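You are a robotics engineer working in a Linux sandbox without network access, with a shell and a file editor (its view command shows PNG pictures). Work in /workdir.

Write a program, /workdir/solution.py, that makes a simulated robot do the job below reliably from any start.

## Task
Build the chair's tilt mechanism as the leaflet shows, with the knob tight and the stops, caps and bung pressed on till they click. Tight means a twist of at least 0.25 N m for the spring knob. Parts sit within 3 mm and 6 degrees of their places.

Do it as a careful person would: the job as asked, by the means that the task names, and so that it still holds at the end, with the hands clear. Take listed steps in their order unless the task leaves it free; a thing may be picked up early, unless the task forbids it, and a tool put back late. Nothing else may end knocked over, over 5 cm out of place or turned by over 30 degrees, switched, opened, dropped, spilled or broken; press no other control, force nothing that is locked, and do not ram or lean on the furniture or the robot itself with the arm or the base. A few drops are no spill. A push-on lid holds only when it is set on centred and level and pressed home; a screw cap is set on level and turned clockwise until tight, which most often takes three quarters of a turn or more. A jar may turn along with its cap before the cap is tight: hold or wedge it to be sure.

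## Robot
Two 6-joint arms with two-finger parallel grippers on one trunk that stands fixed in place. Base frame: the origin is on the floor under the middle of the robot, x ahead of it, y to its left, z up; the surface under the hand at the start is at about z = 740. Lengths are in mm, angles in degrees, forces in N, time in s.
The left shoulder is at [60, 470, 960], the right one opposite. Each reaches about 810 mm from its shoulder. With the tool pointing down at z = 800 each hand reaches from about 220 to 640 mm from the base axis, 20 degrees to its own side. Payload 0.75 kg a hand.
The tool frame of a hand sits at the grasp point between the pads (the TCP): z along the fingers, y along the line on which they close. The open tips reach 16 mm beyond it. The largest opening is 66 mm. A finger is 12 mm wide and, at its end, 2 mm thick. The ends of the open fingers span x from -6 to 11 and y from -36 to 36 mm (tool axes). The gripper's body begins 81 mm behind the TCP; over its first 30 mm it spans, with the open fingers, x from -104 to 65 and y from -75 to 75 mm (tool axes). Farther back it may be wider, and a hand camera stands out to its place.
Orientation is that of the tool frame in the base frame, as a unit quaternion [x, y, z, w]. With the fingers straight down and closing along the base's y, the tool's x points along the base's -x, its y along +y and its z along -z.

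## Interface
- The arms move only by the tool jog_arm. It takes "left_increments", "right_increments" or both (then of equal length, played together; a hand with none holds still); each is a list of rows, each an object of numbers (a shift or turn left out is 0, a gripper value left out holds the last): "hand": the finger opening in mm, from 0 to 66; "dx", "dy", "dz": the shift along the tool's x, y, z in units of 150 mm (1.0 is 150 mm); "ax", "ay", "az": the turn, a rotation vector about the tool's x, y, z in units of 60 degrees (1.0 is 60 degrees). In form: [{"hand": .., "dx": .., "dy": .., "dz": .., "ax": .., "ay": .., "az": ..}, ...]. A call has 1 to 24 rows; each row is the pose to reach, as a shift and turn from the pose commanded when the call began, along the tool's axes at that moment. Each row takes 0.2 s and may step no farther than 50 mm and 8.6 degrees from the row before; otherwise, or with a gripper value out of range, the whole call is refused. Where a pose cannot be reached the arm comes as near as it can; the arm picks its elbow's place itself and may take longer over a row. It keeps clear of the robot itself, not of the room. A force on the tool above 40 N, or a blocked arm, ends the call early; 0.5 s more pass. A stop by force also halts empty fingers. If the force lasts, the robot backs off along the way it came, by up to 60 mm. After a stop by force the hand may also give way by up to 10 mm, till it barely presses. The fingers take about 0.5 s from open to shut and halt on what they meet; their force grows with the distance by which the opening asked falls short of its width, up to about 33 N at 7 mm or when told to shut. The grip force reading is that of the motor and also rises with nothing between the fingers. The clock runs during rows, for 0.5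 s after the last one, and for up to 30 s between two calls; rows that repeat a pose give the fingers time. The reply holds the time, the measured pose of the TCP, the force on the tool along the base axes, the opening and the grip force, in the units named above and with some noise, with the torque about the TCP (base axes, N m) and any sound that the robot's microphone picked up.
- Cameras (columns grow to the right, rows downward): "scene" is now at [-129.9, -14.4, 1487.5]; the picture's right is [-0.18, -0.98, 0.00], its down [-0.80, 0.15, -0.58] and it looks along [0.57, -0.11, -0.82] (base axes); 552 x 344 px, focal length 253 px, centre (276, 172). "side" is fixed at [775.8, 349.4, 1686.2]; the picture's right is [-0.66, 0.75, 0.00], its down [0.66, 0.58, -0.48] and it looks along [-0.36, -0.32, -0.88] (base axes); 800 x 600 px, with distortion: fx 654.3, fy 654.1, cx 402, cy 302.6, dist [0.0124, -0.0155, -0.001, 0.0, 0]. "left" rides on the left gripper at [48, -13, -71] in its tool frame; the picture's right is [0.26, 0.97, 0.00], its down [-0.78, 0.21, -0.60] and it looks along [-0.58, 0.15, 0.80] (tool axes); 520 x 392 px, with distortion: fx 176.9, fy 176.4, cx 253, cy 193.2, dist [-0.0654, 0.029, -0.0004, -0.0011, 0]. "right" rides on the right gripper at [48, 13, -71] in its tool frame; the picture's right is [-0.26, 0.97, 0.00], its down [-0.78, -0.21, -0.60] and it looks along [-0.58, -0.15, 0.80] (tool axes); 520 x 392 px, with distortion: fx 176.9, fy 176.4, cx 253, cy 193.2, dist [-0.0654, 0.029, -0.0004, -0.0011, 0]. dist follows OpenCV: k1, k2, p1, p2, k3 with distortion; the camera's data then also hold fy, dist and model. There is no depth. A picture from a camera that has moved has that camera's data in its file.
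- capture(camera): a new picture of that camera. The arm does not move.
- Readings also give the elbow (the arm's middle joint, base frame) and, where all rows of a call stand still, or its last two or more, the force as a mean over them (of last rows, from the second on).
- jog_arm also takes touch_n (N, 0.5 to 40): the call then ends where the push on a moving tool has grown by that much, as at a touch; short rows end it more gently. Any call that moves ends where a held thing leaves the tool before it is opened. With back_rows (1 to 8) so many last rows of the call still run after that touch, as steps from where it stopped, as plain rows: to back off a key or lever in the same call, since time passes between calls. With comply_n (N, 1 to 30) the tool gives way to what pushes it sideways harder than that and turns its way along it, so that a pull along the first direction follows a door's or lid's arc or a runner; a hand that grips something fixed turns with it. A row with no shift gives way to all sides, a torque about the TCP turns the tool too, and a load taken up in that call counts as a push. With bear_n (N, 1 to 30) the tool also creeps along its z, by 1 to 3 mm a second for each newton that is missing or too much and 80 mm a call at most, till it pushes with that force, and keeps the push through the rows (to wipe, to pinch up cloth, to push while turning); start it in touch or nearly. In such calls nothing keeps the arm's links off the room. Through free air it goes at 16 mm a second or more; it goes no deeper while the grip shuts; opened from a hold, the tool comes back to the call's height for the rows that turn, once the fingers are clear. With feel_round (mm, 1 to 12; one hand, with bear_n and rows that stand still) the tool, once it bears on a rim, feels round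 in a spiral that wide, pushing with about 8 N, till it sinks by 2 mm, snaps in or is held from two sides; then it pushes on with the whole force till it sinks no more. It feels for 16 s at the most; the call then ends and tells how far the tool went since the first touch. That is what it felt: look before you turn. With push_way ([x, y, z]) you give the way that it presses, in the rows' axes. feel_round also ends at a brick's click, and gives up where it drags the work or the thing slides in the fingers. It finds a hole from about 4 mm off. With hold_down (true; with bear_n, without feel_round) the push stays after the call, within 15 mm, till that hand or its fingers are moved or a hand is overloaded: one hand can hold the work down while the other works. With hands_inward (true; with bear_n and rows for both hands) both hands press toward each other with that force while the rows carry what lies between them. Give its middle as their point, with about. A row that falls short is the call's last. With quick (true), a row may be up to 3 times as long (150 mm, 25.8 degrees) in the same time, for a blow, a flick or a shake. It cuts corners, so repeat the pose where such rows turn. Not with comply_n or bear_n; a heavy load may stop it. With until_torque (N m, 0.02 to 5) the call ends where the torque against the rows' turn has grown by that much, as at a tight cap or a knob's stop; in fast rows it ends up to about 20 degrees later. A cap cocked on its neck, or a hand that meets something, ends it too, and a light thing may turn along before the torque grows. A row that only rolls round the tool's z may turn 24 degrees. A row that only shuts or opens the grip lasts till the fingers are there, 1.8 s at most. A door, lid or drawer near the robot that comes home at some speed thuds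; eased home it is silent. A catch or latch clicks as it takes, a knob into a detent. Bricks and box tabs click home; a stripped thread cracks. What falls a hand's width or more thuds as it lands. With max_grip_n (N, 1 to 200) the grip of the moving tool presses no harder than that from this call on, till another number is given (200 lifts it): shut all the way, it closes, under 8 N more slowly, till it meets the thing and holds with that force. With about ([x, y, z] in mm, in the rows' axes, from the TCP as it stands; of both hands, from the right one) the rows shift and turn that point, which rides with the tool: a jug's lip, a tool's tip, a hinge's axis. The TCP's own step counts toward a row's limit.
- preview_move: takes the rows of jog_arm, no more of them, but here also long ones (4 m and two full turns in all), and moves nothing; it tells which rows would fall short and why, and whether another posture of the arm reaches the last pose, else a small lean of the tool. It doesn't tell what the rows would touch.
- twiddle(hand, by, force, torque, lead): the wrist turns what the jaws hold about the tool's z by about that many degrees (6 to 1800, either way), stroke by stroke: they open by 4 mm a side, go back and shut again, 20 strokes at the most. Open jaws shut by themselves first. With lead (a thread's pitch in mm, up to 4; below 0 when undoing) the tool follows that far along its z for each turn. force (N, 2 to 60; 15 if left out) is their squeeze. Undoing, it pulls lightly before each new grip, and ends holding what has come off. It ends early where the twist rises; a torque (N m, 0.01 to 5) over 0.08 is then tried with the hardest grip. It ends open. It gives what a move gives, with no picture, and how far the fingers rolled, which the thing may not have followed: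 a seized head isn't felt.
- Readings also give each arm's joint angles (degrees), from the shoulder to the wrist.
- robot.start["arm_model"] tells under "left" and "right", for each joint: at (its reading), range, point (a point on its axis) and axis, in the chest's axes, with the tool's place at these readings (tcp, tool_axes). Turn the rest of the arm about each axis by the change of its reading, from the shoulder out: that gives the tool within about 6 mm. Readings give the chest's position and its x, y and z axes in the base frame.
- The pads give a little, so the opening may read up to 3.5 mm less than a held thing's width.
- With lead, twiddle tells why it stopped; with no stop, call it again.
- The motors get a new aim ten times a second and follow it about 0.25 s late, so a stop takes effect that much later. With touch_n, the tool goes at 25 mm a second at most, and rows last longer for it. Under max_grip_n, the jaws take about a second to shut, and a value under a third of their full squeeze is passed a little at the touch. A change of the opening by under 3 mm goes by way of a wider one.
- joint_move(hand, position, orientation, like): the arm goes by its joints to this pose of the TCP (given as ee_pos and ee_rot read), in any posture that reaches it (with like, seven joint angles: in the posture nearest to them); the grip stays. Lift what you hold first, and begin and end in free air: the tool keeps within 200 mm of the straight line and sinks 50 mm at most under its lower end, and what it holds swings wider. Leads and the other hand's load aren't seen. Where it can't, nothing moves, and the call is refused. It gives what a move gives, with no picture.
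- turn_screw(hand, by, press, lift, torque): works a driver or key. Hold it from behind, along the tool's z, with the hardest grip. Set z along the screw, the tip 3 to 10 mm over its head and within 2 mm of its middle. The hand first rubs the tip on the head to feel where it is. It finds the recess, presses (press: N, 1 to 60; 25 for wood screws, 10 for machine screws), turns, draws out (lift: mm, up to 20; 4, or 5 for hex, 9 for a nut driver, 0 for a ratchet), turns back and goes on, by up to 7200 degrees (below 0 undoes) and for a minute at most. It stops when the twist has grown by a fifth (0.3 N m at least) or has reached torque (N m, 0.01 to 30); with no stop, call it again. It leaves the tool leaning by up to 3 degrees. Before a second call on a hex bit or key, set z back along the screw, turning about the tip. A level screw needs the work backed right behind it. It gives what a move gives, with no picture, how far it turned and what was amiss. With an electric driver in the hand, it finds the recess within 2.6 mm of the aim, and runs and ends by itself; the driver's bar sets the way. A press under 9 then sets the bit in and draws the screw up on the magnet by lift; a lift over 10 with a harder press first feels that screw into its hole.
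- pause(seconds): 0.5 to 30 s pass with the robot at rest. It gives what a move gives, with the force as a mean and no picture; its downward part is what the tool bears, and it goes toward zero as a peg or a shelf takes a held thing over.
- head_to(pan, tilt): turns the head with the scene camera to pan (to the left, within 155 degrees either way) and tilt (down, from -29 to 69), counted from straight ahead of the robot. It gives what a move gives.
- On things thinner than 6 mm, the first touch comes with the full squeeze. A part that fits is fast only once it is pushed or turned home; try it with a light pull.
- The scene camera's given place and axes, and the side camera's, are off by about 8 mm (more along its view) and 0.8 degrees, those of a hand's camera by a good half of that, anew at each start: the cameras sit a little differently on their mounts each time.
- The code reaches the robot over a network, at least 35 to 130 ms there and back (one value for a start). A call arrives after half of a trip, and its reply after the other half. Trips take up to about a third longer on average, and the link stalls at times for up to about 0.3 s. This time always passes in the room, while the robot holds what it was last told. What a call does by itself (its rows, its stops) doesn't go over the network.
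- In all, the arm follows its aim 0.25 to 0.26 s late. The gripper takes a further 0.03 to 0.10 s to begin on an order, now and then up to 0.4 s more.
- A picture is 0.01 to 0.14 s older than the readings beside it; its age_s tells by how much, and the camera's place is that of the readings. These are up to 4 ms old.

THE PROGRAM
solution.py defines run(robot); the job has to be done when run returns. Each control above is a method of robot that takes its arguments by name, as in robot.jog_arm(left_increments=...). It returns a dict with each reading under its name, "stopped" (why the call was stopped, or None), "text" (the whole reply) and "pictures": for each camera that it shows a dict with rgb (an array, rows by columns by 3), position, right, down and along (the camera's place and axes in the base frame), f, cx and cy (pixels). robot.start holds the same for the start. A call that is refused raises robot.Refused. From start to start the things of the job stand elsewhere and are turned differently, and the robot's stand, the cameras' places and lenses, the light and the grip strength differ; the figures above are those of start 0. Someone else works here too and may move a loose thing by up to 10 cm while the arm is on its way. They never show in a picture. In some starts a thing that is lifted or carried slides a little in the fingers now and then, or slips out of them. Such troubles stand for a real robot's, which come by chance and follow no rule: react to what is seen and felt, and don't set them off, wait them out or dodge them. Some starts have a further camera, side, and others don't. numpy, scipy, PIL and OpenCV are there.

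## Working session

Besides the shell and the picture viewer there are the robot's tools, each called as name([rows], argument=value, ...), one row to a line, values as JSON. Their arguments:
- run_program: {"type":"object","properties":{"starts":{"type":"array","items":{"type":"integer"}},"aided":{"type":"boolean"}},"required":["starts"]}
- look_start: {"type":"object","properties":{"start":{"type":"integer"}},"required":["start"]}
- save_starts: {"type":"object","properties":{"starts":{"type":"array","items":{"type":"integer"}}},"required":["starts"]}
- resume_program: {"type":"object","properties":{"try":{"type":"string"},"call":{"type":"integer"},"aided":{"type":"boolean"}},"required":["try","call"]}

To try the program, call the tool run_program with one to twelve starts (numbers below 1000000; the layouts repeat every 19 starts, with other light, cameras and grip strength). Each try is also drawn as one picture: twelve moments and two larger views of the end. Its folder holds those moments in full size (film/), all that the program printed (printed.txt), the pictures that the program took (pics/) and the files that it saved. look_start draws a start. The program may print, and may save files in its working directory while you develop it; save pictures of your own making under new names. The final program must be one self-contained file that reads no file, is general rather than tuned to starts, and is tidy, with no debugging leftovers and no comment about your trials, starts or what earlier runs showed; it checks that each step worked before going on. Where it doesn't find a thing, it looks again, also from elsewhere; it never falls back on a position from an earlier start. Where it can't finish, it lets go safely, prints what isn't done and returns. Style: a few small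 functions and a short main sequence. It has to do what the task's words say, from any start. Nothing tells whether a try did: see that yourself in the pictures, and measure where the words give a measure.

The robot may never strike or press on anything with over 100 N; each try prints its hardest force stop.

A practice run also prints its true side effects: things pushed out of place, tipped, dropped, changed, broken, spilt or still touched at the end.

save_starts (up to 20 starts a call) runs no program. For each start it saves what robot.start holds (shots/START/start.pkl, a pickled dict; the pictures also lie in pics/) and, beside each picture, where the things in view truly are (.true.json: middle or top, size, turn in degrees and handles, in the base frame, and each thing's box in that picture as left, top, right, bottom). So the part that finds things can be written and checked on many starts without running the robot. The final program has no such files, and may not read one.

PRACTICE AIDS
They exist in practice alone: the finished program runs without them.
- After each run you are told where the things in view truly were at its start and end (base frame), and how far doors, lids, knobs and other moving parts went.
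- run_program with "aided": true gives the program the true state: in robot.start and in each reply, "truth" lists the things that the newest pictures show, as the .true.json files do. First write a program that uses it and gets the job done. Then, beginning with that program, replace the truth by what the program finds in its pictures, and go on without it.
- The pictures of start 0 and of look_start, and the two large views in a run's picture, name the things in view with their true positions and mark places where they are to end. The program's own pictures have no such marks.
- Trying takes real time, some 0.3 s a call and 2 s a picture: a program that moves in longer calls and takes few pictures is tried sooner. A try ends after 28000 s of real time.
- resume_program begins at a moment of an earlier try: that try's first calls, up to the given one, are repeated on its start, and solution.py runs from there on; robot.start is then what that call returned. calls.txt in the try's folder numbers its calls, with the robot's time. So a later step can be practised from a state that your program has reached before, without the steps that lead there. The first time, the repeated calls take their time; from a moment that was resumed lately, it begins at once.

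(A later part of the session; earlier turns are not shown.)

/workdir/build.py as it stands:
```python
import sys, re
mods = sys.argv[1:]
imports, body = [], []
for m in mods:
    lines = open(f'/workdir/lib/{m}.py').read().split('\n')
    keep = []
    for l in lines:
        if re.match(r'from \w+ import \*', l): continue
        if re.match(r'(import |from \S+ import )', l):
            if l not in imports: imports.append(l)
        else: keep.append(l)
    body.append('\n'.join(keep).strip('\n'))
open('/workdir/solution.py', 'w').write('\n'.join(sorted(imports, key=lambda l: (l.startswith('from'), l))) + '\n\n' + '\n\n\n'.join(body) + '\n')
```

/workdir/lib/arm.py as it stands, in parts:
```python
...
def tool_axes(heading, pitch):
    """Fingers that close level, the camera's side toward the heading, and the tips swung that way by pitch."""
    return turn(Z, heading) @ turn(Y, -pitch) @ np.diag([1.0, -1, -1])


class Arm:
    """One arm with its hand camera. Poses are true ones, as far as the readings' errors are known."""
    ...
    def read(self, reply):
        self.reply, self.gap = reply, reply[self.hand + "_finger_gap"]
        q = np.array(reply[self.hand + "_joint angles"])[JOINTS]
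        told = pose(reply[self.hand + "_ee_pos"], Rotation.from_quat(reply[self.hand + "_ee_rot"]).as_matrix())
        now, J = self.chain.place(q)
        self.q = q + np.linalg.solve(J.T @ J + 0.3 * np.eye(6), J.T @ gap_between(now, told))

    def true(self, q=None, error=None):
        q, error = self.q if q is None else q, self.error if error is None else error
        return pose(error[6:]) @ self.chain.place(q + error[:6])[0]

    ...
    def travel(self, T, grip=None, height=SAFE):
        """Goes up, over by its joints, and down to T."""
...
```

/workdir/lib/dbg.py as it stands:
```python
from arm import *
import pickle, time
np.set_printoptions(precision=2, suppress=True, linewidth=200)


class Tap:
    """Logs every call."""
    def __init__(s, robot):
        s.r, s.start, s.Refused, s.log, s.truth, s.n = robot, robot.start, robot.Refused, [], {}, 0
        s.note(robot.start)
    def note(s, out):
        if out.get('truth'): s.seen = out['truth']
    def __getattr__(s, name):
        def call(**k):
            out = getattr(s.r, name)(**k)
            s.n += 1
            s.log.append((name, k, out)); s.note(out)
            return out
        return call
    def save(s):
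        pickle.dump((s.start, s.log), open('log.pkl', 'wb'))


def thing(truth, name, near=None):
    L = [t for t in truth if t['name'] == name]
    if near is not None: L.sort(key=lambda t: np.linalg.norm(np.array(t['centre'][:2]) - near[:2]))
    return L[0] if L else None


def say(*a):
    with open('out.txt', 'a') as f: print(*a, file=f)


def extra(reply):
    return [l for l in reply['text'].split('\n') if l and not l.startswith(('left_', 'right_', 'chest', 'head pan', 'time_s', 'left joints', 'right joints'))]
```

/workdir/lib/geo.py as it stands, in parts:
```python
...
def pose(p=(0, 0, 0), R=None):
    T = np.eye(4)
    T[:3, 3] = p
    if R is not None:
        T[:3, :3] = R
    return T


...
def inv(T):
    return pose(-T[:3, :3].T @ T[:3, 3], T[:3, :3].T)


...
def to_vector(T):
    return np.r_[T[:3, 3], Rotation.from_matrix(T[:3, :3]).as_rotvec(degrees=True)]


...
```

```bash
cd /workdir/runs; cat 007_start2/out.txt | sed 's/  */ /g' | cut -c1-200
```

```text
B2.4,2 aim [0. 0. 0. 0. 0. 0.] aim-q [ 0. -0.42 0.53 0.15 -0.01 -0.48] [ -7.41 5.6 -26.8 ] [0.8, -1.0, -3.8] [0.01, 0.14, 0.05] []
B2.4,2 aim [0. 0. 0. 0. 0. 0.] aim-q [-0.12 -0.11 0.09 0.11 0.09 -0.74] [ -9.5 6.1 -26.4] [-0.1, -0.1, -2.8] [0.0, 0.18, 0.04] []
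B2.4,2 aim [0. 0. 0. 0. 0. 0.] aim-q [ 0.08 -0.48 0.85 0.44 -0.63 -0.91] [ -7.5 5.99 -26.2 ] [1.5, -0.9, -4.1] [-0.02, 0.13, 0.07] []
B2.4,2 aim [ 0.01 0.36 -0.28 0.36 -0.15 -0.06] aim-q [ 0.32 -0.42 0.07 -0.36 -0.04 0.36] [ -6.6 6.79 -30. ] [-1.0, 0.0, -3.9] [-0.03, 0.15, 0.05] []
B2.4,2 aim [ 0.26 -0.07 0.04 -0.38 0.2 0.03] aim-q [ 0.23 -0.34 -0.05 -0.24 -0.07 0.17] [-11. 7.9 -29. ] [-0.1, 0.1, -3.9] [-0.02, 0.13, 0.08] []
B2.4,2 aim [-0.14 0.23 -0.16 -0.04 -0.29 -0.08] aim-q [-0.16 -0.03 0.07 0.07 -0.32 -0.45] [ -8.8 6.4 -27. ] [0.2, 0.1, -4.2] [0.01, 0.15, 0.04] []
B2.4,2 aim [-0.24 -0.19 0.2 -0.18 -0.01 0.38] aim-q [-0.12 0.2 -0.04 0.51 -0.1 -0.89] [ -8.7 9.39 -24.4 ] [0.2, -0.4, -4.4] [-0.03, 0.12, 0.02] []
pause aim [-0.24 -0.19 0.2 -0.18 -0.01 0.38] aim-q [-0.09 0.23 -0.01 0.48 -0.07 -0.83] [ -8.3 9.3 -23.9] [1.4, -1.3, -3.9] [-0.01, 0.12, 0.02] []
pause aim [-0.24 -0.19 0.2 -0.18 -0.01 0.38] aim-q [-0.1 0.21 0.04 0.54 -0.01 -0.81] [ -7.91 9.11 -23.8 ] [0.5, -1.3, -3.6] [0.01, 0.12, 0.03] []
pause aim [-0.24 -0.19 0.2 -0.18 -0.01 0.38] aim-q [-0.1 0.34 0.05 0.52 0.02 -0.8 ] [ -7.6 8.9 -22.6] [1.0, -1.9, -3.3] [0.04, 0.06, 0.0] []
B2.4,6 aim [0. 0. 0. 0. 0. 0.] aim-q [-0.22 -0.27 0.35 0.27 -0.21 -0.91] [-10.2 5.29 -26.7 ] [-0.5, 0.8, -3.9] [-0.02, 0.15, 0.09] []
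B2.4,6 aim [0. 0. 0. 0. 0. 0.] aim-q [-0.15 0.03 -0.14 -0.02 -0.15 -0.65] [-11.4 6.6 -26.3] [-0.5, -0.9, -4.3] [0.01, 0.1, 0.07] []
B2.4,6 aim [0. 0. 0. 0. 0. 0.] aim-q [-0.15 -0.42 0.29 -0.04 -0.21 -0.26] [-10.4 5.5 -28. ] [-0.3, 0.2, -3.7] [-0.01, 0.11, 0.03] []
B2.4,6 aim [ 0.37 0.18 0.03 -0.18 -0.27 0.38] aim-q [-0.3 0.07 0.12 0.56 -0.11 -0.93] [-12.8 4.1 -27.1] [-0.5, -0.5, -3.9] [-0.02, 0.15, 0.04] []
B2.4,6 aim [ 0.01 -0.31 0.1 0.22 0.09 0.33] aim-q [-0.1 -0.16 0.37 0.43 -0.39 -0.66] [-10.1 5.8 -23.3] [-0.6, 0.1, -4.3] [-0.06, -0.04, 0.06] []
B2.4,6 aim [-0.37 0.02 -0.03 -0.35 0.11 0.28] aim-q [-0.26 -0.22 0.5 0.39 -0.4 -0.68] [ -7.7 7.59 -26.09] [-0.5, 0.2, -3.9] [0.02, 0.13, 0.04] []
B2.4,6 aim [ 0.07 -0.19 0.27 0.01 0.01 0.2 ] aim-q [-0.06 0.07 -0.03 0.27 0.08 -0.33] [-10.7 7.4 -25.3] [0.1, -0.7, -3.5] [-0.01, 0.08, -0.02] []
pause aim [ 0.07 -0.19 0.27 0.01 0.01 0.2 ] aim-q [-0.06 0.1 0.02 0.42 0.06 -0.37] [-10.4 7.41 -24.9 ] [-0.5, 0.0, -3.6] [0.0, 0.1, -0.06] []
pause aim [ 0.07 -0.19 0.27 0.01 0.01 0.2 ] aim-q [-0.04 0.12 0.04 0.34 0.04 -0.26] [-10.3 7.3 -24.59] [0.4, -0.5, -3.0] [0.0, 0.04, -0.06] []
pause aim [ 0.07 -0.19 0.27 0.01 0.01 0.2 ] aim-q [-0.05 0.25 0.09 0.4 0.1 -0.3 ] [ -9.69 6.99 -23.2 ] [1.3, -1.0, -2.3] [0.0, 0.08, -0.05] []
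B-2.4,2 aim [0. 0. 0. 0. 0. 0.] aim-q [ 0.1 1.25 1.18 0.76 0.16 -0.5 ] [-0.9 2.8 -8.4] [0.2, -0.4, 2.8] [-0.01, -0.1, -0.05] []
B-2.4,2 aim [0. 0. 0. 0. 0. 0.] aim-q [ 0.2 1.5 0.88 0.25 0.27 -0.02] [-1.1 3.2 -7.1] [2.3, -0.9, 3.1] [0.03, -0.15, -0.09] []
B-2.4,2 aim [0. 0. 0. 0. 0. 0.] aim-q [ 0.3 1.47 1.12 0.89 0.1 -0.44] [ 0.49 4.3 -6.9 ] [1.0, 0.0, 1.2] [0.06, -0.06, -0.11] []
B-2.4,2 aim [-0.28 0.26 0.15 0.23 -0.25 0.24] aim-q [ 0.25 0.97 1.05 -0.17 0.57 0.35] [ 1.91 4.29 -13.2 ] [1.1, -1.3, 2.8] [0.08, -0.07, -0.13] []
B-2.4,2 aim [-0.25 -0.33 0.28 0.29 0.3 -0.02] aim-q [ 0.14 1.36 0.87 0.28 0.12 -0.03] [-2.5 5.1 -7. ] [0.5, -0.6, 2.2] [0.01, -0.09, -0.05] []
B-2.4,2 aim [-0.18 -0.39 0.12 0.18 0.27 -0.17] aim-q [ 0.35 1.14 1.49 0.2 -0.24 -0.03] [ 0.6 3.5 -4.1] [0.5, -0.9, 2.8] [0.06, -0.14, -0.04] []
B-2.4,2 aim [-0.23 0.11 0.24 0.37 -0.28 -0.01] aim-q [ 0.59 1.48 0.73 -0.15 0.03 0.4 ] [ 1.2 7. -9.6] [2.3, -1.7, 3.3] [0.07, 0.03, -0.12] []
pause aim [-0.23 0.11 0.24 0.37 -0.28 -0.01] aim-q [ 0.58 1.43 0.64 -0.17 0.06 0.32] [ 0.81 7.3 -10.6 ] [0.9, -0.6, 1.7] [0.02, 0.0, -0.07] []
pause aim [-0.23 0.11 0.24 0.37 -0.28 -0.01] aim-q [ 0.56 1.44 0.57 -0.19 0.1 0.33] [ 0.51 7.39 -10.9 ] [1.4, 0.6, 2.7] [0.0, -0.03, -0.04] []
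pause aim [-0.23 0.11 0.24 0.37 -0.28 -0.01] aim-q [ 0.57 1.38 0.57 -0.14 0.07 0.37] [ 0.4 7.6 -11.5] [0.5, 1.0, 2.2] [0.04, 0.0, -0.06] []
B-2.4,6 aim [0. 0. 0. 0. 0. 0.] aim-q [0.64 1.27 0.88 0.23 0.42 0.46] [ 2.3 5.9 -9.2] [1.2, -0.6, 2.7] [0.04, -0.13, -0.06] []
B-2.4,6 aim [0. 0. 0. 0. 0. 0.] aim-q [0.43 0.99 1.45 0.27 0.07 0.07] [ 1.7 3.2 -8.7] [1.9, -0.4, 2.8] [0.04, -0.02, -0.08] []
B-2.4,6 aim [0. 0. 0. 0. 0. 0.] aim-q [ 0.6 1.25 1.17 0.17 -0.07 0.08] [ 1.5 4.9 -7.9] [2.2, -0.5, 3.1] [0.04, -0.19, -0.08] []
B-2.4,6 aim [ 0.32 -0.06 0.07 -0.38 0.14 0.34] aim-q [ 0.46 1.3 1.27 0.55 0.02 -0.53] [-1.19 3.39 -7.59] [1.0, 0.2, 2.3] [-0.06, -0.06, 0.0] []
B-2.4,6 aim [ 0.26 0.31 0.13 -0.2 0.21 -0.23] aim-q [ 0.51 1.39 1.19 0.56 -0.12 -0.16] [ -2.2 4.7 -10.9] [2.1, -1.2, 4.0] [0.0, -0.06, -0.04] []
B-2.4,6 aim [ 0.27 -0.35 0.26 -0.27 -0.1 -0.15] aim-q [ 0.38 1. 1.27 0.5 -0.13 -0.17] [-2. 3.6 -8.6] [-1.4, 1.8, 1.6] [0.0, -0.08, -0.02] []
B-2.4,6 aim [ 0.15 -0.26 -0.08 -0.4 -0.19 -0.06] aim-q [0.39 1.5 1.01 0.37 0.11 0.11] [ 0.8 3.3 -4.1] [1.7, 0.1, 2.0] [0.04, -0.12, -0.05] []
pause aim [ 0.15 -0.26 -0.08 -0.4 -0.19 -0.06] aim-q [0.37 1.48 0.96 0.33 0.17 0.09] [ 0.6 3.3 -4.5] [2.2, -0.3, 2.7] [0.01, -0.07, -0.07] []
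pause aim [ 0.15 -0.26 -0.08 -0.4 -0.19 -0.06] aim-q [0.36 1.43 0.93 0.37 0.14 0.12] [ 0.3 3.5 -5.2] [2.0, 0.3, 2.6] [0.02, -0.12, -0.09] []
pause aim [ 0.15 -0.26 -0.08 -0.4 -0.19 -0.06] aim-q [0.31 1.42 0.81 0.4 0.16 0.08] [-0.5 3.7 -6.1] [0.1, 0.7, 2.6] [0.04, -0.09, -0.07] []
centre aim [-0.16 -1.51 -0.89 -0.79 -0.35 -0.14] aim-q [ 0.03 0.2 0.15 0.17 -0.05 -0.29] [ 0.3 3.6 -5.11] [-1.6, 0.7, -1.7] [0.06, 0.05, 0.04] []
pause aim [-0.16 -1.51 -0.89 -0.79 -0.35 -0.14] aim-q [ 0.04 0.22 0.16 -0.04 0.01 -0.05] [ 0.5 3.19 -4.6 ] [-2.1, -0.2, -2.4] [0.03, 0.03, 0.04] []
pause aim [-0.16 -1.51 -0.89 -0.79 -0.35 -0.14] aim-q [-0.01 0.2 0.23 0.01 0.1 -0.08] [ 0.81 2.7 -4.4 ] [0.5, 0.3, -2.0] [0.06, 0.04, 0.02] []
pause aim [-0.16 -1.51 -0.89 -0.79 -0.35 -0.14] aim-q [ 0.06 0.26 0.3 -0.06 0.05 -0.04] [ 1.4 2.7 -3.4] [-0.4, -0.9, -1.7] [0.02, -0.01, 0.06] []
pause aim [-0.16 -1.51 -0.89 -0.79 -0.35 -0.14] aim-q [ 0.1 0.34 0.49 -0.06 0.01 -0. ] [ 2.4 2.2 -1.59] [0.5, 0.0, -1.1] [0.04, 0.02, 0.05] []
W3 aim [-0.16 -1.51 -0.89 -0.69 -0.35 -0.14] aim-q [ 0.09 0.35 0.48 0.04 0.04 -0.01] [ 2.4 2.1 -1.5] [0.3, -0.4, -0.9] [0.03, 0.01, 0.04] []
W3 aim [-0.16 -1.51 -0.89 -0.59 -0.35 -0.14] aim-q [ 0.07 0.37 0.49 0.21 0.07 -0.05] [ 2.5 2.1 -1.3] [2.1, -0.6, -1.6] [-0.01, 0.02, 0.03] []
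W3 aim [-0.16 -1.51 -0.89 -0.49 -0.35 -0.14] aim-q [ 0.08 0.38 0.49 0.31 0.06 -0.05] [ 2.5 2.1 -1.2] [0.8, -1.3, -2.0] [0.02, -0.03, 0.01] []
W3 aim [-0.16 -1.51 -0.89 -0.39 -0.35 -0.14] aim-q [ 0.08 0.38 0.5 0.42 0.05 -0.06] [ 2.6 2.1 -1.1] [0.7, -1.0, -1.3] [0.01, -0.01, -0.01] []
W3 aim [-0.16 -1.51 -0.89 -0.29 -0.35 -0.14] aim-q [ 0.07 0.38 0.54 0.44 -0.01 -0.13] [ 2.4 1.8 -0.9] [0.8, -1.0, -2.1] [0.02, -0.12, -0.05] []
W3 aim [-0.16 -1.51 -0.89 -0.39 -0.35 -0.14] aim-q [ 0.09 0.38 0.54 0.24 -0.03 -0.14] [ 2.4 1.8 -0.8] [0.2, -0.6, -1.5] [0.01, -0.09, -0.03] []
W3 aim [-0.16 -1.51 -0.89 -0.49 -0.35 -0.14] aim-q [ 0.09 0.39 0.56 0.15 -0.08 -0.16] [ 2.3 1.7 -0.6] [-0.4, -0.6, -0.4] [0.05, 0.02, 0.04] []
W3 aim [-0.16 -1.51 -0.89 -0.59 -0.35 -0.14] aim-q [ 0.09 0.39 0.57 0.06 -0.1 -0.17] [ 2.3 1.7 -0.5] [-1.2, 0.4, -1.6] [0.01, 0.01, 0.02] []
W3 aim [-0.16 -1.51 -0.89 -0.69 -0.35 -0.14] aim-q [ 0.11 0.41 0.56 -0.04 -0.12 -0.16] [ 2.4 1.89 -0.4 ] [-0.1, -0.1, -1.3] [0.03, 0.04, 0.07] []
W3 aim [-0.16 -1.51 -0.89 -0.79 -0.35 -0.14] aim-q [ 0.13 0.43 0.56 0.31 -0.25 -0.09] [ 2.4 2.89 -0.9 ] [-0.8, 2.1, -1.5] [-0.06, -0.07, 0.01] []
W3 aim [-0.16 -1.51 -0.89 -0.89 -0.35 -0.14] aim-q [ 0.13 0.44 0.57 0.21 -0.26 -0.1 ] [ 2.5 2.89 -0.7 ] [-1.2, 1.0, -2.0] [-0.01, -0.06, -0.03] []
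W3 aim [-0.16 -1.51 -0.89 -0.99 -0.35 -0.14] aim-q [ 0.11 0.47 0.55 0.16 -0.15 -0.1 ] [ 2.6 2.79 -0.59] [-1.9, 2.2, -1.3] [-0.11, -0.1, 0.03] []
W3 aim [-0.16 -1.51 -0.89 -0.59 -0.35 -0.14] aim-q [ 0.11 0.49 0.55 0.56 -0.16 -0.11] [ 2.6 2.79 -0.4 ] [-2.3, 0.3, -2.3] [-0.04, -0.06, -0.02] []
W3 aim [-0.16 -1.51 -0.89 -0.99 -0.35 -0.14] aim-q [ 0.1 0.44 0.67 0.17 -0.19 -0.14] [ 2.9 2.4 -0.2] [-0.6, 2.1, -1.7] [-0.09, -0.04, 0.02] []
W3 aim [-0.16 -1.51 -0.89 -0.59 -0.35 -0.14] aim-q [ 0.12 0.44 0.72 0.71 -0.11 -0.37] [ 3.6 2.5 -0. ] [-1.5, 2.0, -0.5] [0.09, -0.02, -0.11] []
W4 aim [-0.16 -1.51 -0.89 -0.59 -0.25 -0.14] aim-q [ 0.12 0.45 0.68 0.45 0.2 -0.37] [4. 2. 0.3] [0.8, -1.3, -1.6] [0.04, -0.04, 0.03] []
W4 aim [-0.16 -1.51 -0.89 -0.59 -0.15 -0.14] aim-q [ 0.11 0.45 0.7 0.26 0.1 -0.33] [3.2 1.7 0.5] [-0.7, -0.1, -1.2] [0.07, -0.02, 0.08] []
W4 aim [-0.16 -1.51 -0.89 -0.59 -0.05 -0.14] aim-q [ 0.12 0.44 0.72 0.08 0.29 -0.08] [3.5 1.3 0.8] [3.3, -3.2, -0.8] [0.03, 0.08, -0.02] []
W4 aim [-0.16 -1.51 -0.89 -0.59 0.05 -0.14] aim-q [ 0.12 0.45 0.69 0.18 0.23 -0.03] [2.9 1.7 0.5] [1.5, -0.8, -1.1] [-0.04, -0.02, 0.0] []
W4 aim [-0.16 -1.51 -0.89 -0.59 0.15 -0.14] aim-q [ 0.12 0.46 0.69 0.18 0.32 -0.04] [2.9 1.7 0.6] [0.9, -1.9, -0.7] [-0.01, -0.01, -0.03] []
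W4 aim [-0.16 -1.51 -0.89 -0.59 0.05 -0.14] aim-q [ 0.11 0.5 0.65 0.39 0.03 -0.32] [2.21 2.29 0.3 ] [-0.6, 1.3, -1.6] [-0.05, -0.07, 0.0] []
W4 aim [-0.16 -1.51 -0.89 -0.59 -0.05 -0.14] aim-q [ 0.11 0.51 0.65 0.39 -0.07 -0.33] [2.21 2.29 0.4 ] [-0.9, 1.2, -2.5] [-0.02, -0.04, -0.01] []
W4 aim [-0.16 -1.51 -0.89 -0.59 -0.15 -0.14] aim-q [ 0.1 0.53 0.63 0.39 -0.18 -0.33] [2.11 2.29 0.5 ] [-0.3, -0.3, -1.9] [-0.07, -0.05, 0.01] []
W4 aim [-0.16 -1.51 -0.89 -0.59 -0.25 -0.14] aim-q [ 0.1 0.52 0.66 0.39 -0.28 -0.34] [2.2 2.19 0.6 ] [-0.5, 1.0, -1.3] [-0.05, -0.05, 0.02] []
W4 aim [-0.16 -1.51 -0.89 -0.59 -0.35 -0.14] aim-q [ 0.1 0.51 0.71 0.38 -0.07 -0.28] [3.4 1.7 1. ] [0.8, 0.4, -0.8] [0.02, 0.02, -0.1] []
W4 aim [-0.16 -1.51 -0.89 -0.59 -0.45 -0.14] aim-q [ 0.1 0.51 0.71 0.38 -0.17 -0.28] [3.4 1.7 1. ] [0.5, -1.1, -0.4] [0.04, -0.02, -0.09] []
W4 aim [-0.16 -1.51 -0.89 -0.59 -0.55 -0.14] aim-q [ 0.09 0.52 0.73 0.38 -0.28 -0.3 ] [3.4 1.6 1.2] [-1.3, 1.3, -0.7] [0.01, -0.03, -0.06] []
W4 aim [-0.16 -1.51 -0.89 -0.59 -0.15 -0.14] aim-q [ 0.11 0.5 0.77 0.36 0.17 -0.33] [3.79 1.5 1.3 ] [2.2, -1.7, 0.7] [0.09, 0.02, -0.09] []
W4 aim [-0.16 -1.51 -0.89 -0.59 -0.55 -0.14] aim-q [ 0.11 0.51 0.77 0.36 -0.24 -0.34] [3.79 1.5 1.4 ] [-1.2, 1.1, -0.3] [0.03, -0.09, 0.01] []
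W4 aim [-0.16 -1.51 -0.89 -0.59 -0.15 -0.14] aim-q [ 0.1 0.54 0.7 0.26 0.3 -0.37] [3.9 1.4 1.5] [1.5, -0.9, 0.3] [0.1, -0.01, -0.11] []
W5 aim [-0.16 -1.51 -0.89 -0.59 -0.15 -0.04] aim-q [ 0.08 0.54 0.68 0.23 0.38 -0.25] [3.9 1.2 1.51] [1.0, -0.7, -0.3] [0.09, 0.04, -0.08] []
W5 aim [-0.16 -1.51 -0.89 -0.59 -0.15 0.06] aim-q [ 0.08 0.54 0.68 0.23 0.38 -0.15] [3.9 1.2 1.51] [1.5, 0.2, -0.2] [0.08, 0.01, -0.06] []
W5 aim [-0.16 -1.51 -0.89 -0.59 -0.15 0.16] aim-q [ 0.08 0.54 0.68 0.23 0.38 -0.05] [3.9 1.2 1.51] [1.8, -1.5, -1.0] [-0.01, -0.07, 0.02] []
W5 aim [-0.16 -1.51 -0.89 -0.59 -0.15 0.26] aim-q [0.09 0.54 0.72 0.26 0.31 0.01] [3.9 1.2 1.6] [1.6, -2.2, -0.2] [0.08, 0.02, -0.06] []
W5 aim [-0.16 -1.51 -0.89 -0.59 -0.15 0.36] aim-q [ 0.07 0.55 0.68 0.26 0.25 -0.26] [3.4 1.3 1.4] [1.7, -0.3, -0.8] [-0.01, -0.05, -0.04] []
W5 aim [-0.16 -1.51 -0.89 -0.59 -0.15 0.26] aim-q [ 0.11 0.53 0.75 0.37 -0. -0.6 ] [3.19 1.7 1.4 ] [0.2, -0.3, -1.2] [-0.03, -0.06, -0.02] []
W5 aim [-0.16 -1.51 -0.89 -0.59 -0.15 0.16] aim-q [ 0.11 0.55 0.73 0.65 0.05 -0.76] [3.5 2.2 1.1] [3.0, -1.5, -1.8] [-0.01, 0.04, -0.07] []
W5 aim [-0.16 -1.51 -0.89 -0.59 -0.15 0.06] aim-q [ 0.11 0.56 0.74 0.65 0.04 -0.87] [3.5 2.2 1.2] [1.8, -2.3, -0.9] [-0.02, 0.07, -0.1] []
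W5 aim [-0.16 -1.51 -0.89 -0.59 -0.15 -0.04] aim-q [ 0.11 0.55 0.76 0.68 0. -0.87] [3.49 2.2 1.2 ] [1.5, -0.8, -0.6] [-0.03, 0.04, -0.06] []
W5 aim [-0.16 -1.51 -0.89 -0.59 -0.15 -0.14] aim-q [ 0.09 0.56 0.73 0.26 0.07 -0.23] [3.2 1.4 1.7] [0.8, -1.6, -0.7] [0.01, 0.03, -0.01] []
W5 aim [-0.16 -1.51 -0.89 -0.59 -0.15 -0.24] aim-q [ 0.1 0.56 0.75 0.26 0.03 -0.34] [3.2 1.4 1.8] [-2.0, 1.6, 0.1] [0.0, 0.02, 0.03] []
W5 aim [-0.16 -1.51 -0.89 -0.59 -0.15 -0.34] aim-q [ 0.1 0.57 0.73 0.2 0.06 -0.37] [3.2 1.3 1.9] [2.0, -1.7, -1.1] [0.07, 0.03, 0.03] []
W5 aim [-0.16 -1.51 -0.89 -0.59 -0.15 0.06] aim-q [ 0.09 0.58 0.73 0.44 0.06 -0.33] [3.3 1.7 1.7] [1.0, -0.7, -0.6] [-0.03, 0.06, -0.07] []
W5 aim [-0.16 -1.51 -0.89 -0.59 -0.15 -0.34] aim-q [ 0.1 0.57 0.76 0.49 0.02 -0.75] [3.4 1.8 1.7] [-0.2, -0.7, -1.0] [0.01, -0.05, 0.05] []
W5 aim [-0.16 -1.51 -0.89 -0.59 -0.15 0.06] aim-q [ 0.05 0.63 0.67 0.25 0.06 -0.2 ] [2.71 1.3 2. ] [0.4, 0.0, -1.0] [0.02, -0.06, 0.06] []
P0 30 aim [ 0. 3.85 0.32 -0.06 -4.17 0.09] aim-q [ 0.27 1.2 0.68 -0.1 -0.08 0.16] [ 6. -2.3 -26.4] [1.2, -0.3, 3.0] [0.05, 0.07, -0.06] []
P0 36 aim [ 0. 4.66 0.31 -0.08 -4.97 0.11] aim-q [0.26 1.33 0.67 0.23 0.24 0.1 ] [ 7.6 -3.2 -31.4] [2.2, 0.7, 5.6] [0.05, 0.11, -0.07] []
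P0 42 aim [ 0. 5.48 0.28 -0.09 -5.76 0.13] aim-q [ 0.27 1.97 0.72 0.25 -0.3 0.08] [ 8.19 -3.7 -32.5 ] [-1.7, 5.0, 14.3] [0.01, -0.08, -0.02] []
P0 48 aim [ 0. 6.3 0.24 -0.1 -6.54 0.15] aim-q [ 0.29 2.76 0.7 0.23 -1.08 0.12] [ 8.4 -3.69 -32.6 ] [-7.1, 11.6, 25.3] [0.04, -0.11, -0.03] []
P35 30 aim [ 0. 5.25 -0.49 8.61 -1.27 -9.75] aim-q [-0.28 2.65 0.39 -0.47 -0.69 -0.41] [ -0.5 -2.2 -23.4] [-6.1, 4.1, 18.7] [0.3, 0.04, 0.1] []
P35 36 aim [ 0. 6.32 -0.66 10.32 -1.43 -11.69] aim-q [-0.35 3.28 0.37 -0.44 -0.96 -0.57] [ 0.1 -4.4 -24.51] [-7.6, 4.3, 23.5] [0.32, 0.1, 0.09] []
P35 42 aim [ 0. 7.41 -0.85 12.03 -1.56 -13.61] aim-q [-0.46 3.81 0.48 -0.53 -1.03 -0.78] [ 1.7 -7. -26.01] [-9.3, 5.7, 26.7] [0.44, 0.09, 0.04] []
```

```bash
cd /workdir/lib; cat > x3.py <<'E'
from dbg import *
from world import *


def run(robot):
    robot = Tap(robot)
    try:
        arms = [Arm(robot, h) for h in ('left', 'right')]
        arm = arms[0]
        T0 = pose((400, 50 * arm.side, 920), tool_axes(-90 * arm.side, 35))
        arm.travel(T0, 0, height=920)
        C = arm.true(arm.aim); q0 = arm.q
        def do(tag, rows, **k):
            nonlocal C
            R = [dict(zip(("dx", "dy", "dz", "ax", "ay", "az"), map(float, np.array(r) / (150, 150, 150, 60, 60, 60)))) for r in rows]
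            A = arm.true(); q = arm.q
            arm.read(robot.jog_arm(left_increments=R, **k))
            say(tag, 'dq', arm.q - q, 'tool', to_vector(inv(A) @ arm.true()), arm.reply['left_ft_force'], arm.reply['left_ft_torque'], extra(arm.reply))
        for i in range(6): do('zero', [np.zeros(6)])
        for i in range(3): do('zero6', [np.zeros(6)] * 6)
        for i in range(8): do('tiny', [np.r_[0, 0, 0.01 * (-1) ** i, 0, 0, 0]])
        for i in range(8): do('roll.1', [np.r_[0, 0, 0, 0, 0, .1]])
        for i in range(8): do('roll.1x5', [np.r_[0, 0, 0, 0, 0, .1]] * 5)
        for i in range(8): do('y.3', [np.r_[0, .3, 0, 0, 0, 0]] * 2)
        for i in range(6): do('y.3touch', [np.r_[0, .3, 0, 0, 0, 0]] * 2, touch_n=20)
        for i in range(6): do('y.3comply', [np.r_[0, .3, 0, 0, 0, 0]] * 2, comply_n=30)
    finally:
        robot.save()
E
cd /workdir; python build.py geo edge parts arm world dbg x3
```

```text
(no output)
```

run_program(starts=[2], aided=true)

```text
start 2: the program ran to its end; ended at 59 s after 55 calls; force stops 0; side effects: none; picture: runs/008_start2/film.png
truly, at the start (base frame, mm): cheek plate middle [433.0, -100.0, 786.0], turned -81.0 degrees; socket rocker middle [565.0, 220.0, 785.0], turned 0.0 degrees; pivot bush middle [395.0, 198.0, 776.0], turned 90.0 degrees; pivot bush middle [395.0, -363.0, 776.0], turned 90.0 degrees; pivot pin middle [320.0, -433.0, 776.0], turned -26.0 degrees; paddle lever middle [320.0, 220.0, 776.0], turned -52.0 degrees; spring seat middle [470.0, -360.0, 766.0], turned -90.0 degrees; tension spring middle [552.0, -525.0, 774.0], turned -176.0 degrees; thrust washer middle [470.0, -502.0, 764.0], turned -90.0 degrees; tilt stop middle [432.0, 386.0, 746.0], turned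 -178.0 degrees; tilt stop middle [589.0, -75.0, 746.0], turned -127.0 degrees; tilt stop middle [632.0, 177.0, 746.0], turned -106.0 degrees; pin cap middle [395.0, 281.0, 776.0], turned 8.0 degrees; lever cap middle [395.0, -449.0, 776.0], turned 64.0 degrees; spring knob middle [563.0, -409.0, 768.0], turned 111.0 degrees; socket bung middle [315.0, -310.0, 752.0], turned -77.0 degrees
truly, at the end (base frame, mm): cheek plate middle [433.0, -100.0, 786.0], turned -81.0 degrees; socket rocker middle [565.0, 220.0, 785.0], turned 0.0 degrees; pivot bush middle [395.0, 198.0, 776.0], turned 90.0 degrees; pivot bush middle [395.0, -363.0, 776.0], turned 90.0 degrees; pivot pin middle [320.0, -433.0, 776.0], turned -26.0 degrees; paddle lever middle [320.0, 220.0, 776.0], turned -52.0 degrees; spring seat middle [470.0, -360.0, 766.0], turned -90.0 degrees; tension spring middle [552.0, -525.0, 774.0], turned -176.0 degrees; thrust washer middle [470.0, -502.0, 764.0], turned -90.0 degrees; tilt stop middle [432.0, 386.0, 746.0], turned -178.0 degrees; tilt stop middle [589.0, -75.0, 746.0], turned -127.0 degrees; tilt stop middle [632.0, 177.0, 746.0], turned -106.0 degrees; pin cap middle [395.0, 281.0, 776.0], turned 8.0 degrees; lever cap middle [395.0, -449.0, 776.0], turned 64.0 degrees; spring knob middle [563.0, -409.0, 768.0], turned 111.0 degrees; socket bung middle [315.0, -310.0, 752.0], turned -77.0 degrees
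```

```bash
cd /workdir/runs; cat 008_start2/out.txt | sed 's/  */ /g' | cut -c1-200; sed -n 3,8p 008_start2/calls.txt | cut -c1-300
```

```text
zero dq [-0. -0.03 0.03 -0. 0.01 0. ] tool [-0.02 0.1 -0.14 -0.01 -0. 0. ] [7.5, -7.2, -1.8] [0.1, -0.01, -0.14] []
zero dq [-0.01 -0.02 0.03 0.01 -0.02 -0.01] tool [-0.08 0. -0.06 0.01 0. -0. ] [6.6, -6.2, -1.6] [0.04, -0.01, -0.16] []
zero dq [-0.01 -0.01 0.02 -0. -0.01 -0.01] tool [-0.08 0. -0.06 0.01 -0. -0. ] [6.3, -5.8, -1.1] [0.06, -0.07, -0.15] []
zero dq [-0.01 -0.01 0.01 -0. 0. -0.01] tool [-0.08 -0. -0.06 -0. -0.01 -0. ] [5.9, -6.0, -1.3] [0.11, -0.02, -0.09] []
zero dq [-0.01 -0.03 0.04 0.02 -0.03 0.1 ] tool [-0.03 -0. -0.14 0.02 0.02 -0.13] [6.0, -5.9, -2.3] [0.07, -0.01, -0.12] []
zero dq [-0.05 0. -0.01 0.05 0.14 -0.08] tool [-0.24 0.1 -0.17 -0.11 -0.01 0. ] [6.0, -5.1, -1.3] [0.03, -0.04, -0.13] []
zero6 dq [-0.01 -0.03 0.03 0. -0.01 -0.01] tool [-0.03 0. -0.14 0.01 0.01 -0. ] [5.0, -4.4, -1.4] [0.06, -0.03, -0.11] []
zero6 dq [-0.02 -0.04 0.03 -0.01 0.01 -0. ] tool [-0.05 0. -0.28 0.01 0. -0. ] [5.2, -4.9, -1.0] [0.05, 0.0, -0.15] []
zero6 dq [-0.01 -0.02 0.01 -0. 0.01 -0. ] tool [-0.02 0. -0.14 0. -0. -0. ] [4.3, -4.5, -1.8] [0.04, 0.0, -0.11] []
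tiny dq [-0. -0.04 0.07 0.02 -0.08 0.02] tool [-0.08 -0.01 -0.06 0.05 0.02 -0.05] [4.0, -3.8, -1.4] [0.05, -0.04, -0.06] []
tiny dq [ 0. -0.02 0.01 0.01 -0.01 -0. ] tool [ 0.05 0.01 -0.08 0.01 0.01 -0. ] [4.6, -4.4, -1.3] [0.04, -0.02, -0.12] []
tiny dq [ 0.01 0.02 -0.04 0. -0.01 0.01] tool [ 0.22 -0.09 0.03 0.02 0.02 0. ] [3.8, -4.0, -1.5] [0.04, -0.04, -0.12] []
tiny dq [0. 0. 0. 0. 0. 0.] tool [0. 0. 0. 0. 0. 0.] [4.8, -4.3, -1.8] [0.03, -0.05, -0.08] []
tiny dq [-0.01 -0.02 0.01 -0. 0.01 -0. ] tool [-0.02 0. -0.14 0. -0. -0. ] [3.7, -4.1, -1.8] [0.05, -0.02, -0.13] []
tiny dq [-0. -0.01 -0. -0. 0.01 0. ] tool [ 0.06 0. -0.08 0. 0. 0. ] [3.9, -4.1, -1.8] [0.05, -0.04, -0.08] []
tiny dq [-0.01 -0.01 0.01 -0. 0. -0.01] tool [-0.08 -0. -0.06 -0. -0.01 -0. ] [4.1, -3.7, -1.7] [0.01, -0.02, -0.09] []
tiny dq [-0. -0.01 -0. 0.01 0.01 0.02] tool [ 0.06 0. -0.08 -0. 0.01 -0.02] [2.8, -3.3, -1.3] [0.04, -0.02, -0.09] []
roll.1 dq [-0. -0.01 -0. -0. 0.01 0. ] tool [ 0.06 0. -0.08 0. 0. 0. ] [3.4, -3.4, -1.7] [0.05, -0.05, -0.09] []
roll.1 dq [ 0. -0.02 0.01 -0.08 -0.02 0.03] tool [-0.03 -0.1 -0.14 0.05 -0.03 0.03] [2.7, -1.6, -2.2] [0.05, -0.02, -0.1] []
roll.1 dq [0. 0. 0. 0. 0. 0.] tool [0. 0. 0. 0. 0. 0.] [1.9, -1.3, -1.8] [0.06, -0.07, -0.06] []
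roll.1 dq [ 0. -0.04 0.08 0.05 -0.13 0. ] tool [ 0.06 -0.1 -0.09 0.09 0.06 -0.05] [2.2, -2.2, -0.2] [0.07, 0.02, -0.1] []
roll.1 dq [-0.02 0.02 -0.03 0.08 0.04 -0.03] tool [ 0.14 0. -0.03 -0.05 0.05 -0.03] [3.7, -2.5, -0.7] [0.07, 0.02, -0.05] []
roll.1 dq [ 0.01 -0.02 0.03 0.2 -0.05 -0.33] tool [ 0.49 0.2 -0.01 -0.02 0.14 0.2 ] [2.9, -4.1, 0.2] [0.07, 0.04, -0.03] []
roll.1 dq [-0.03 -0.03 0.02 0.09 0.06 -0.06] tool [ 0.09 0.1 -0.3 -0.05 0.05 -0.01] [4.2, -4.3, -0.7] [0.06, 0.05, -0.02] []
roll.1 dq [-0.01 -0.02 0.03 0.01 -0.02 -0.01] tool [-0.08 0. -0.06 0.01 0. -0. ] [3.7, -4.8, -0.5] [0.03, 0.02, -0.02] []
roll.1x5 dq [ 0.01 -0.02 0.02 -0.07 -0.03 0.03] tool [-0.08 -0. -0.06 0.04 -0.04 0.03] [3.4, -3.8, -1.8] [0.08, 0.06, -0.02] []
roll.1x5 dq [-0.02 -0.01 -0. -0. 0.01 -0. ] tool [-0.02 -0.1 -0.14 0.01 0. -0. ] [2.9, -2.8, 0.1] [0.04, 0.05, 0.0] []
roll.1x5 dq [-0.04 0.03 -0.06 -0.32 0.24 -0.01] tool [-1.02 0.01 -0.11 -0.1 -0.28 0.2 ] [-0.5, -0.2, -1.0] [-0.05, 0.04, 0.02] []
roll.1x5 dq [-0. -0.02 -0. 0.14 -0.02 -0.33] tool [ 0.47 0. -0.16 0. 0.12 0.25] [1.5, -2.3, 0.2] [0.08, 0.04, -0.02] []
roll.1x5 dq [-0.02 -0.02 0.03 0.09 -0.03 -0.07] tool [ 0.07 -0. -0.08 -0. 0.06 -0.02] [1.5, -2.2, -0.2] [0.08, 0.05, 0.01] []
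roll.1x5 dq [ 0. -0.04 0.04 -0.08 -0.05 0.02] tool [-0.11 -0.1 -0.19 0.07 -0.03 0.03] [1.5, -1.8, 0.2] [0.09, 0.06, -0.02] []
roll.1x5 dq [-0.01 0. -0.02 -0. 0.01 0. ] tool [ 0.06 -0.1 -0.08 0.01 0.01 0. ] [1.6, -2.2, -0.6] [0.07, 0.04, 0.01] []
roll.1x5 dq [-0. -0.02 -0.01 -0. 0.01 0.01] tool [ 0.11 0. -0.16 0. 0.01 0. ] [1.4, -1.6, -0.8] [0.05, 0.04, -0.02] []
y.3 dq [ 0. -0.02 0.04 -0.02 -0.14 0.09] tool [-0. -0.31 -0. 0.12 0.02 -0.08] [3.6, -3.0, -1.0] [0.06, 0.05, 0.01] []
y.3 dq [-0.01 -0.02 0.01 -0. 0.01 -0. ] tool [-0.02 0. -0.14 0. -0. -0. ] [3.6, -2.7, -0.1] [0.04, 0.06, -0.03] []
y.3 dq [-0. -0.01 0.02 0.02 -0.05 -0.02] tool [-0.01 -0.1 -0. 0.03 0.02 -0. ] [4.3, -3.8, -0.5] [0.11, 0.03, -0.03] []
y.3 dq [ 0.01 -0.01 0.02 0. -0.01 0. ] tool [ 0. 0.1 -0. 0. -0. 0. ] [3.8, -2.8, -1.2] [0.0, -0.03, 0.02] []
y.3 dq [-0. -0.01 -0. -0. 0.01 0. ] tool [ 0.06 0. -0.08 0. 0. 0. ] [1.6, -0.7, -1.7] [-0.03, -0.06, 0.06] []
y.3 dq [ 0. -0. 0. -0.01 -0. 0.01] tool [ 0. 0. 0. 0. -0. 0.] [3.9, -2.9, -1.0] [0.08, 0.08, -0.02] []
y.3 dq [-0.03 -0.01 0.04 -0.14 -0.12 -0.12] tool [-0.58 -0.6 -0.04 0.14 -0.08 0.17] [7.0, -5.7, -0.6] [-0.02, 0.09, -0.04] []
y.3 dq [ 0.02 -0.04 0.06 -0.07 -0.06 0.03] tool [-0.08 0.1 -0.06 0.05 -0.04 0.03] [5.3, -4.2, -1.4] [-0.01, 0.05, -0.03] []
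y.3touch dq [ 0.01 -0.01 0.01 0. -0. 0. ] tool [ 0. 0.1 0. -0.01 -0. 0. ] [5.7, -2.9, -0.9] [-0.02, 0.08, 0.0] []
y.3touch dq [-0.02 -0.01 0.01 0.04 0.04 -0.01] tool [-0.08 0.1 -0.06 -0.04 0.01 -0.03] [5.4, -3.4, -1.3] [0.02, 0.11, -0.06] []
y.3touch dq [ 0.03 -0.02 0.03 -0.1 -0.03 -0.01] tool [-0.14 0.1 0.02 0.03 -0.06 0.1 ] [5.3, -4.3, -0.9] [-0.02, 0.09, -0.08] []
y.3touch dq [ 0.01 -0.02 0.03 0.01 -0.02 -0. ] tool [-0. 0.1 -0. 0.01 0. -0. ] [5.5, -4.4, -0.9] [-0.03, 0.06, -0.1] []
y.3touch dq [ 0.02 0.01 0.27 -0. -0.29 -0.04] tool [-1.26 0.21 0.94 0.09 -0.08 -0.06] [7.2, -4.5, -1.8] [0.04, 0.05, -0.09] []
y.3touch dq [ 0.02 -0.02 0.04 -0. -0.02 0.07] tool [ 0. 0.2 0. -0. -0. -0.06] [7.3, -5.3, -1.3] [0.02, 0.03, -0.03] []
y.3comply dq [ 0. -0.03 0.04 0.01 -0.02 -0.01] tool [-0.08 0.1 -0.06 0. -0. -0. ] [6.7, -4.9, -0.5] [0.01, 0.0, -0.09] []
y.3comply dq [ 0.01 -0. 0.02 0. -0.04 -0.01] tool [-0.06 0. 0.08 0.02 0. -0. ] [6.0, -4.8, -0.3] [0.02, 0.04, -0.08] []
y.3comply dq [ 0. 0. -0.01 -0.02 0.04 0.03] tool [-0.01 0.11 -0. -0.03 -0.02 -0.01] [6.9, -4.3, -0.5] [0.02, 0.05, -0.06] []
y.3comply dq [ 0. -0.06 0.07 -0. 0.01 0. ] tool [-0.1 0.29 -0.19 -0.02 -0.01 0. ] [5.6, -3.9, -0.8] [0.04, 0.03, -0.08] []
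y.3comply dq [ 0.06 0.03 0.16 0.01 -0.1 -0.02] tool [-0.76 0.71 0.92 -0.06 -0.08 -0.03] [7.5, -5.9, -1.7] [0.05, 0.0, -0.1] []
y.3comply dq [ 0.02 -0.03 0.04 0.01 -0.02 -0. ] tool [-0. 0.2 -0. -0. 0. -0. ] [6.3, -5.1, -1.9] [0.04, 0.01, -0.06] []
3 6.1 s jog_arm
4 6.9 s jog_arm
5 7.6 s jog_arm
6 8.4 s jog_arm
7 9.1 s jog_arm
8 9.9 s jog_arm
```

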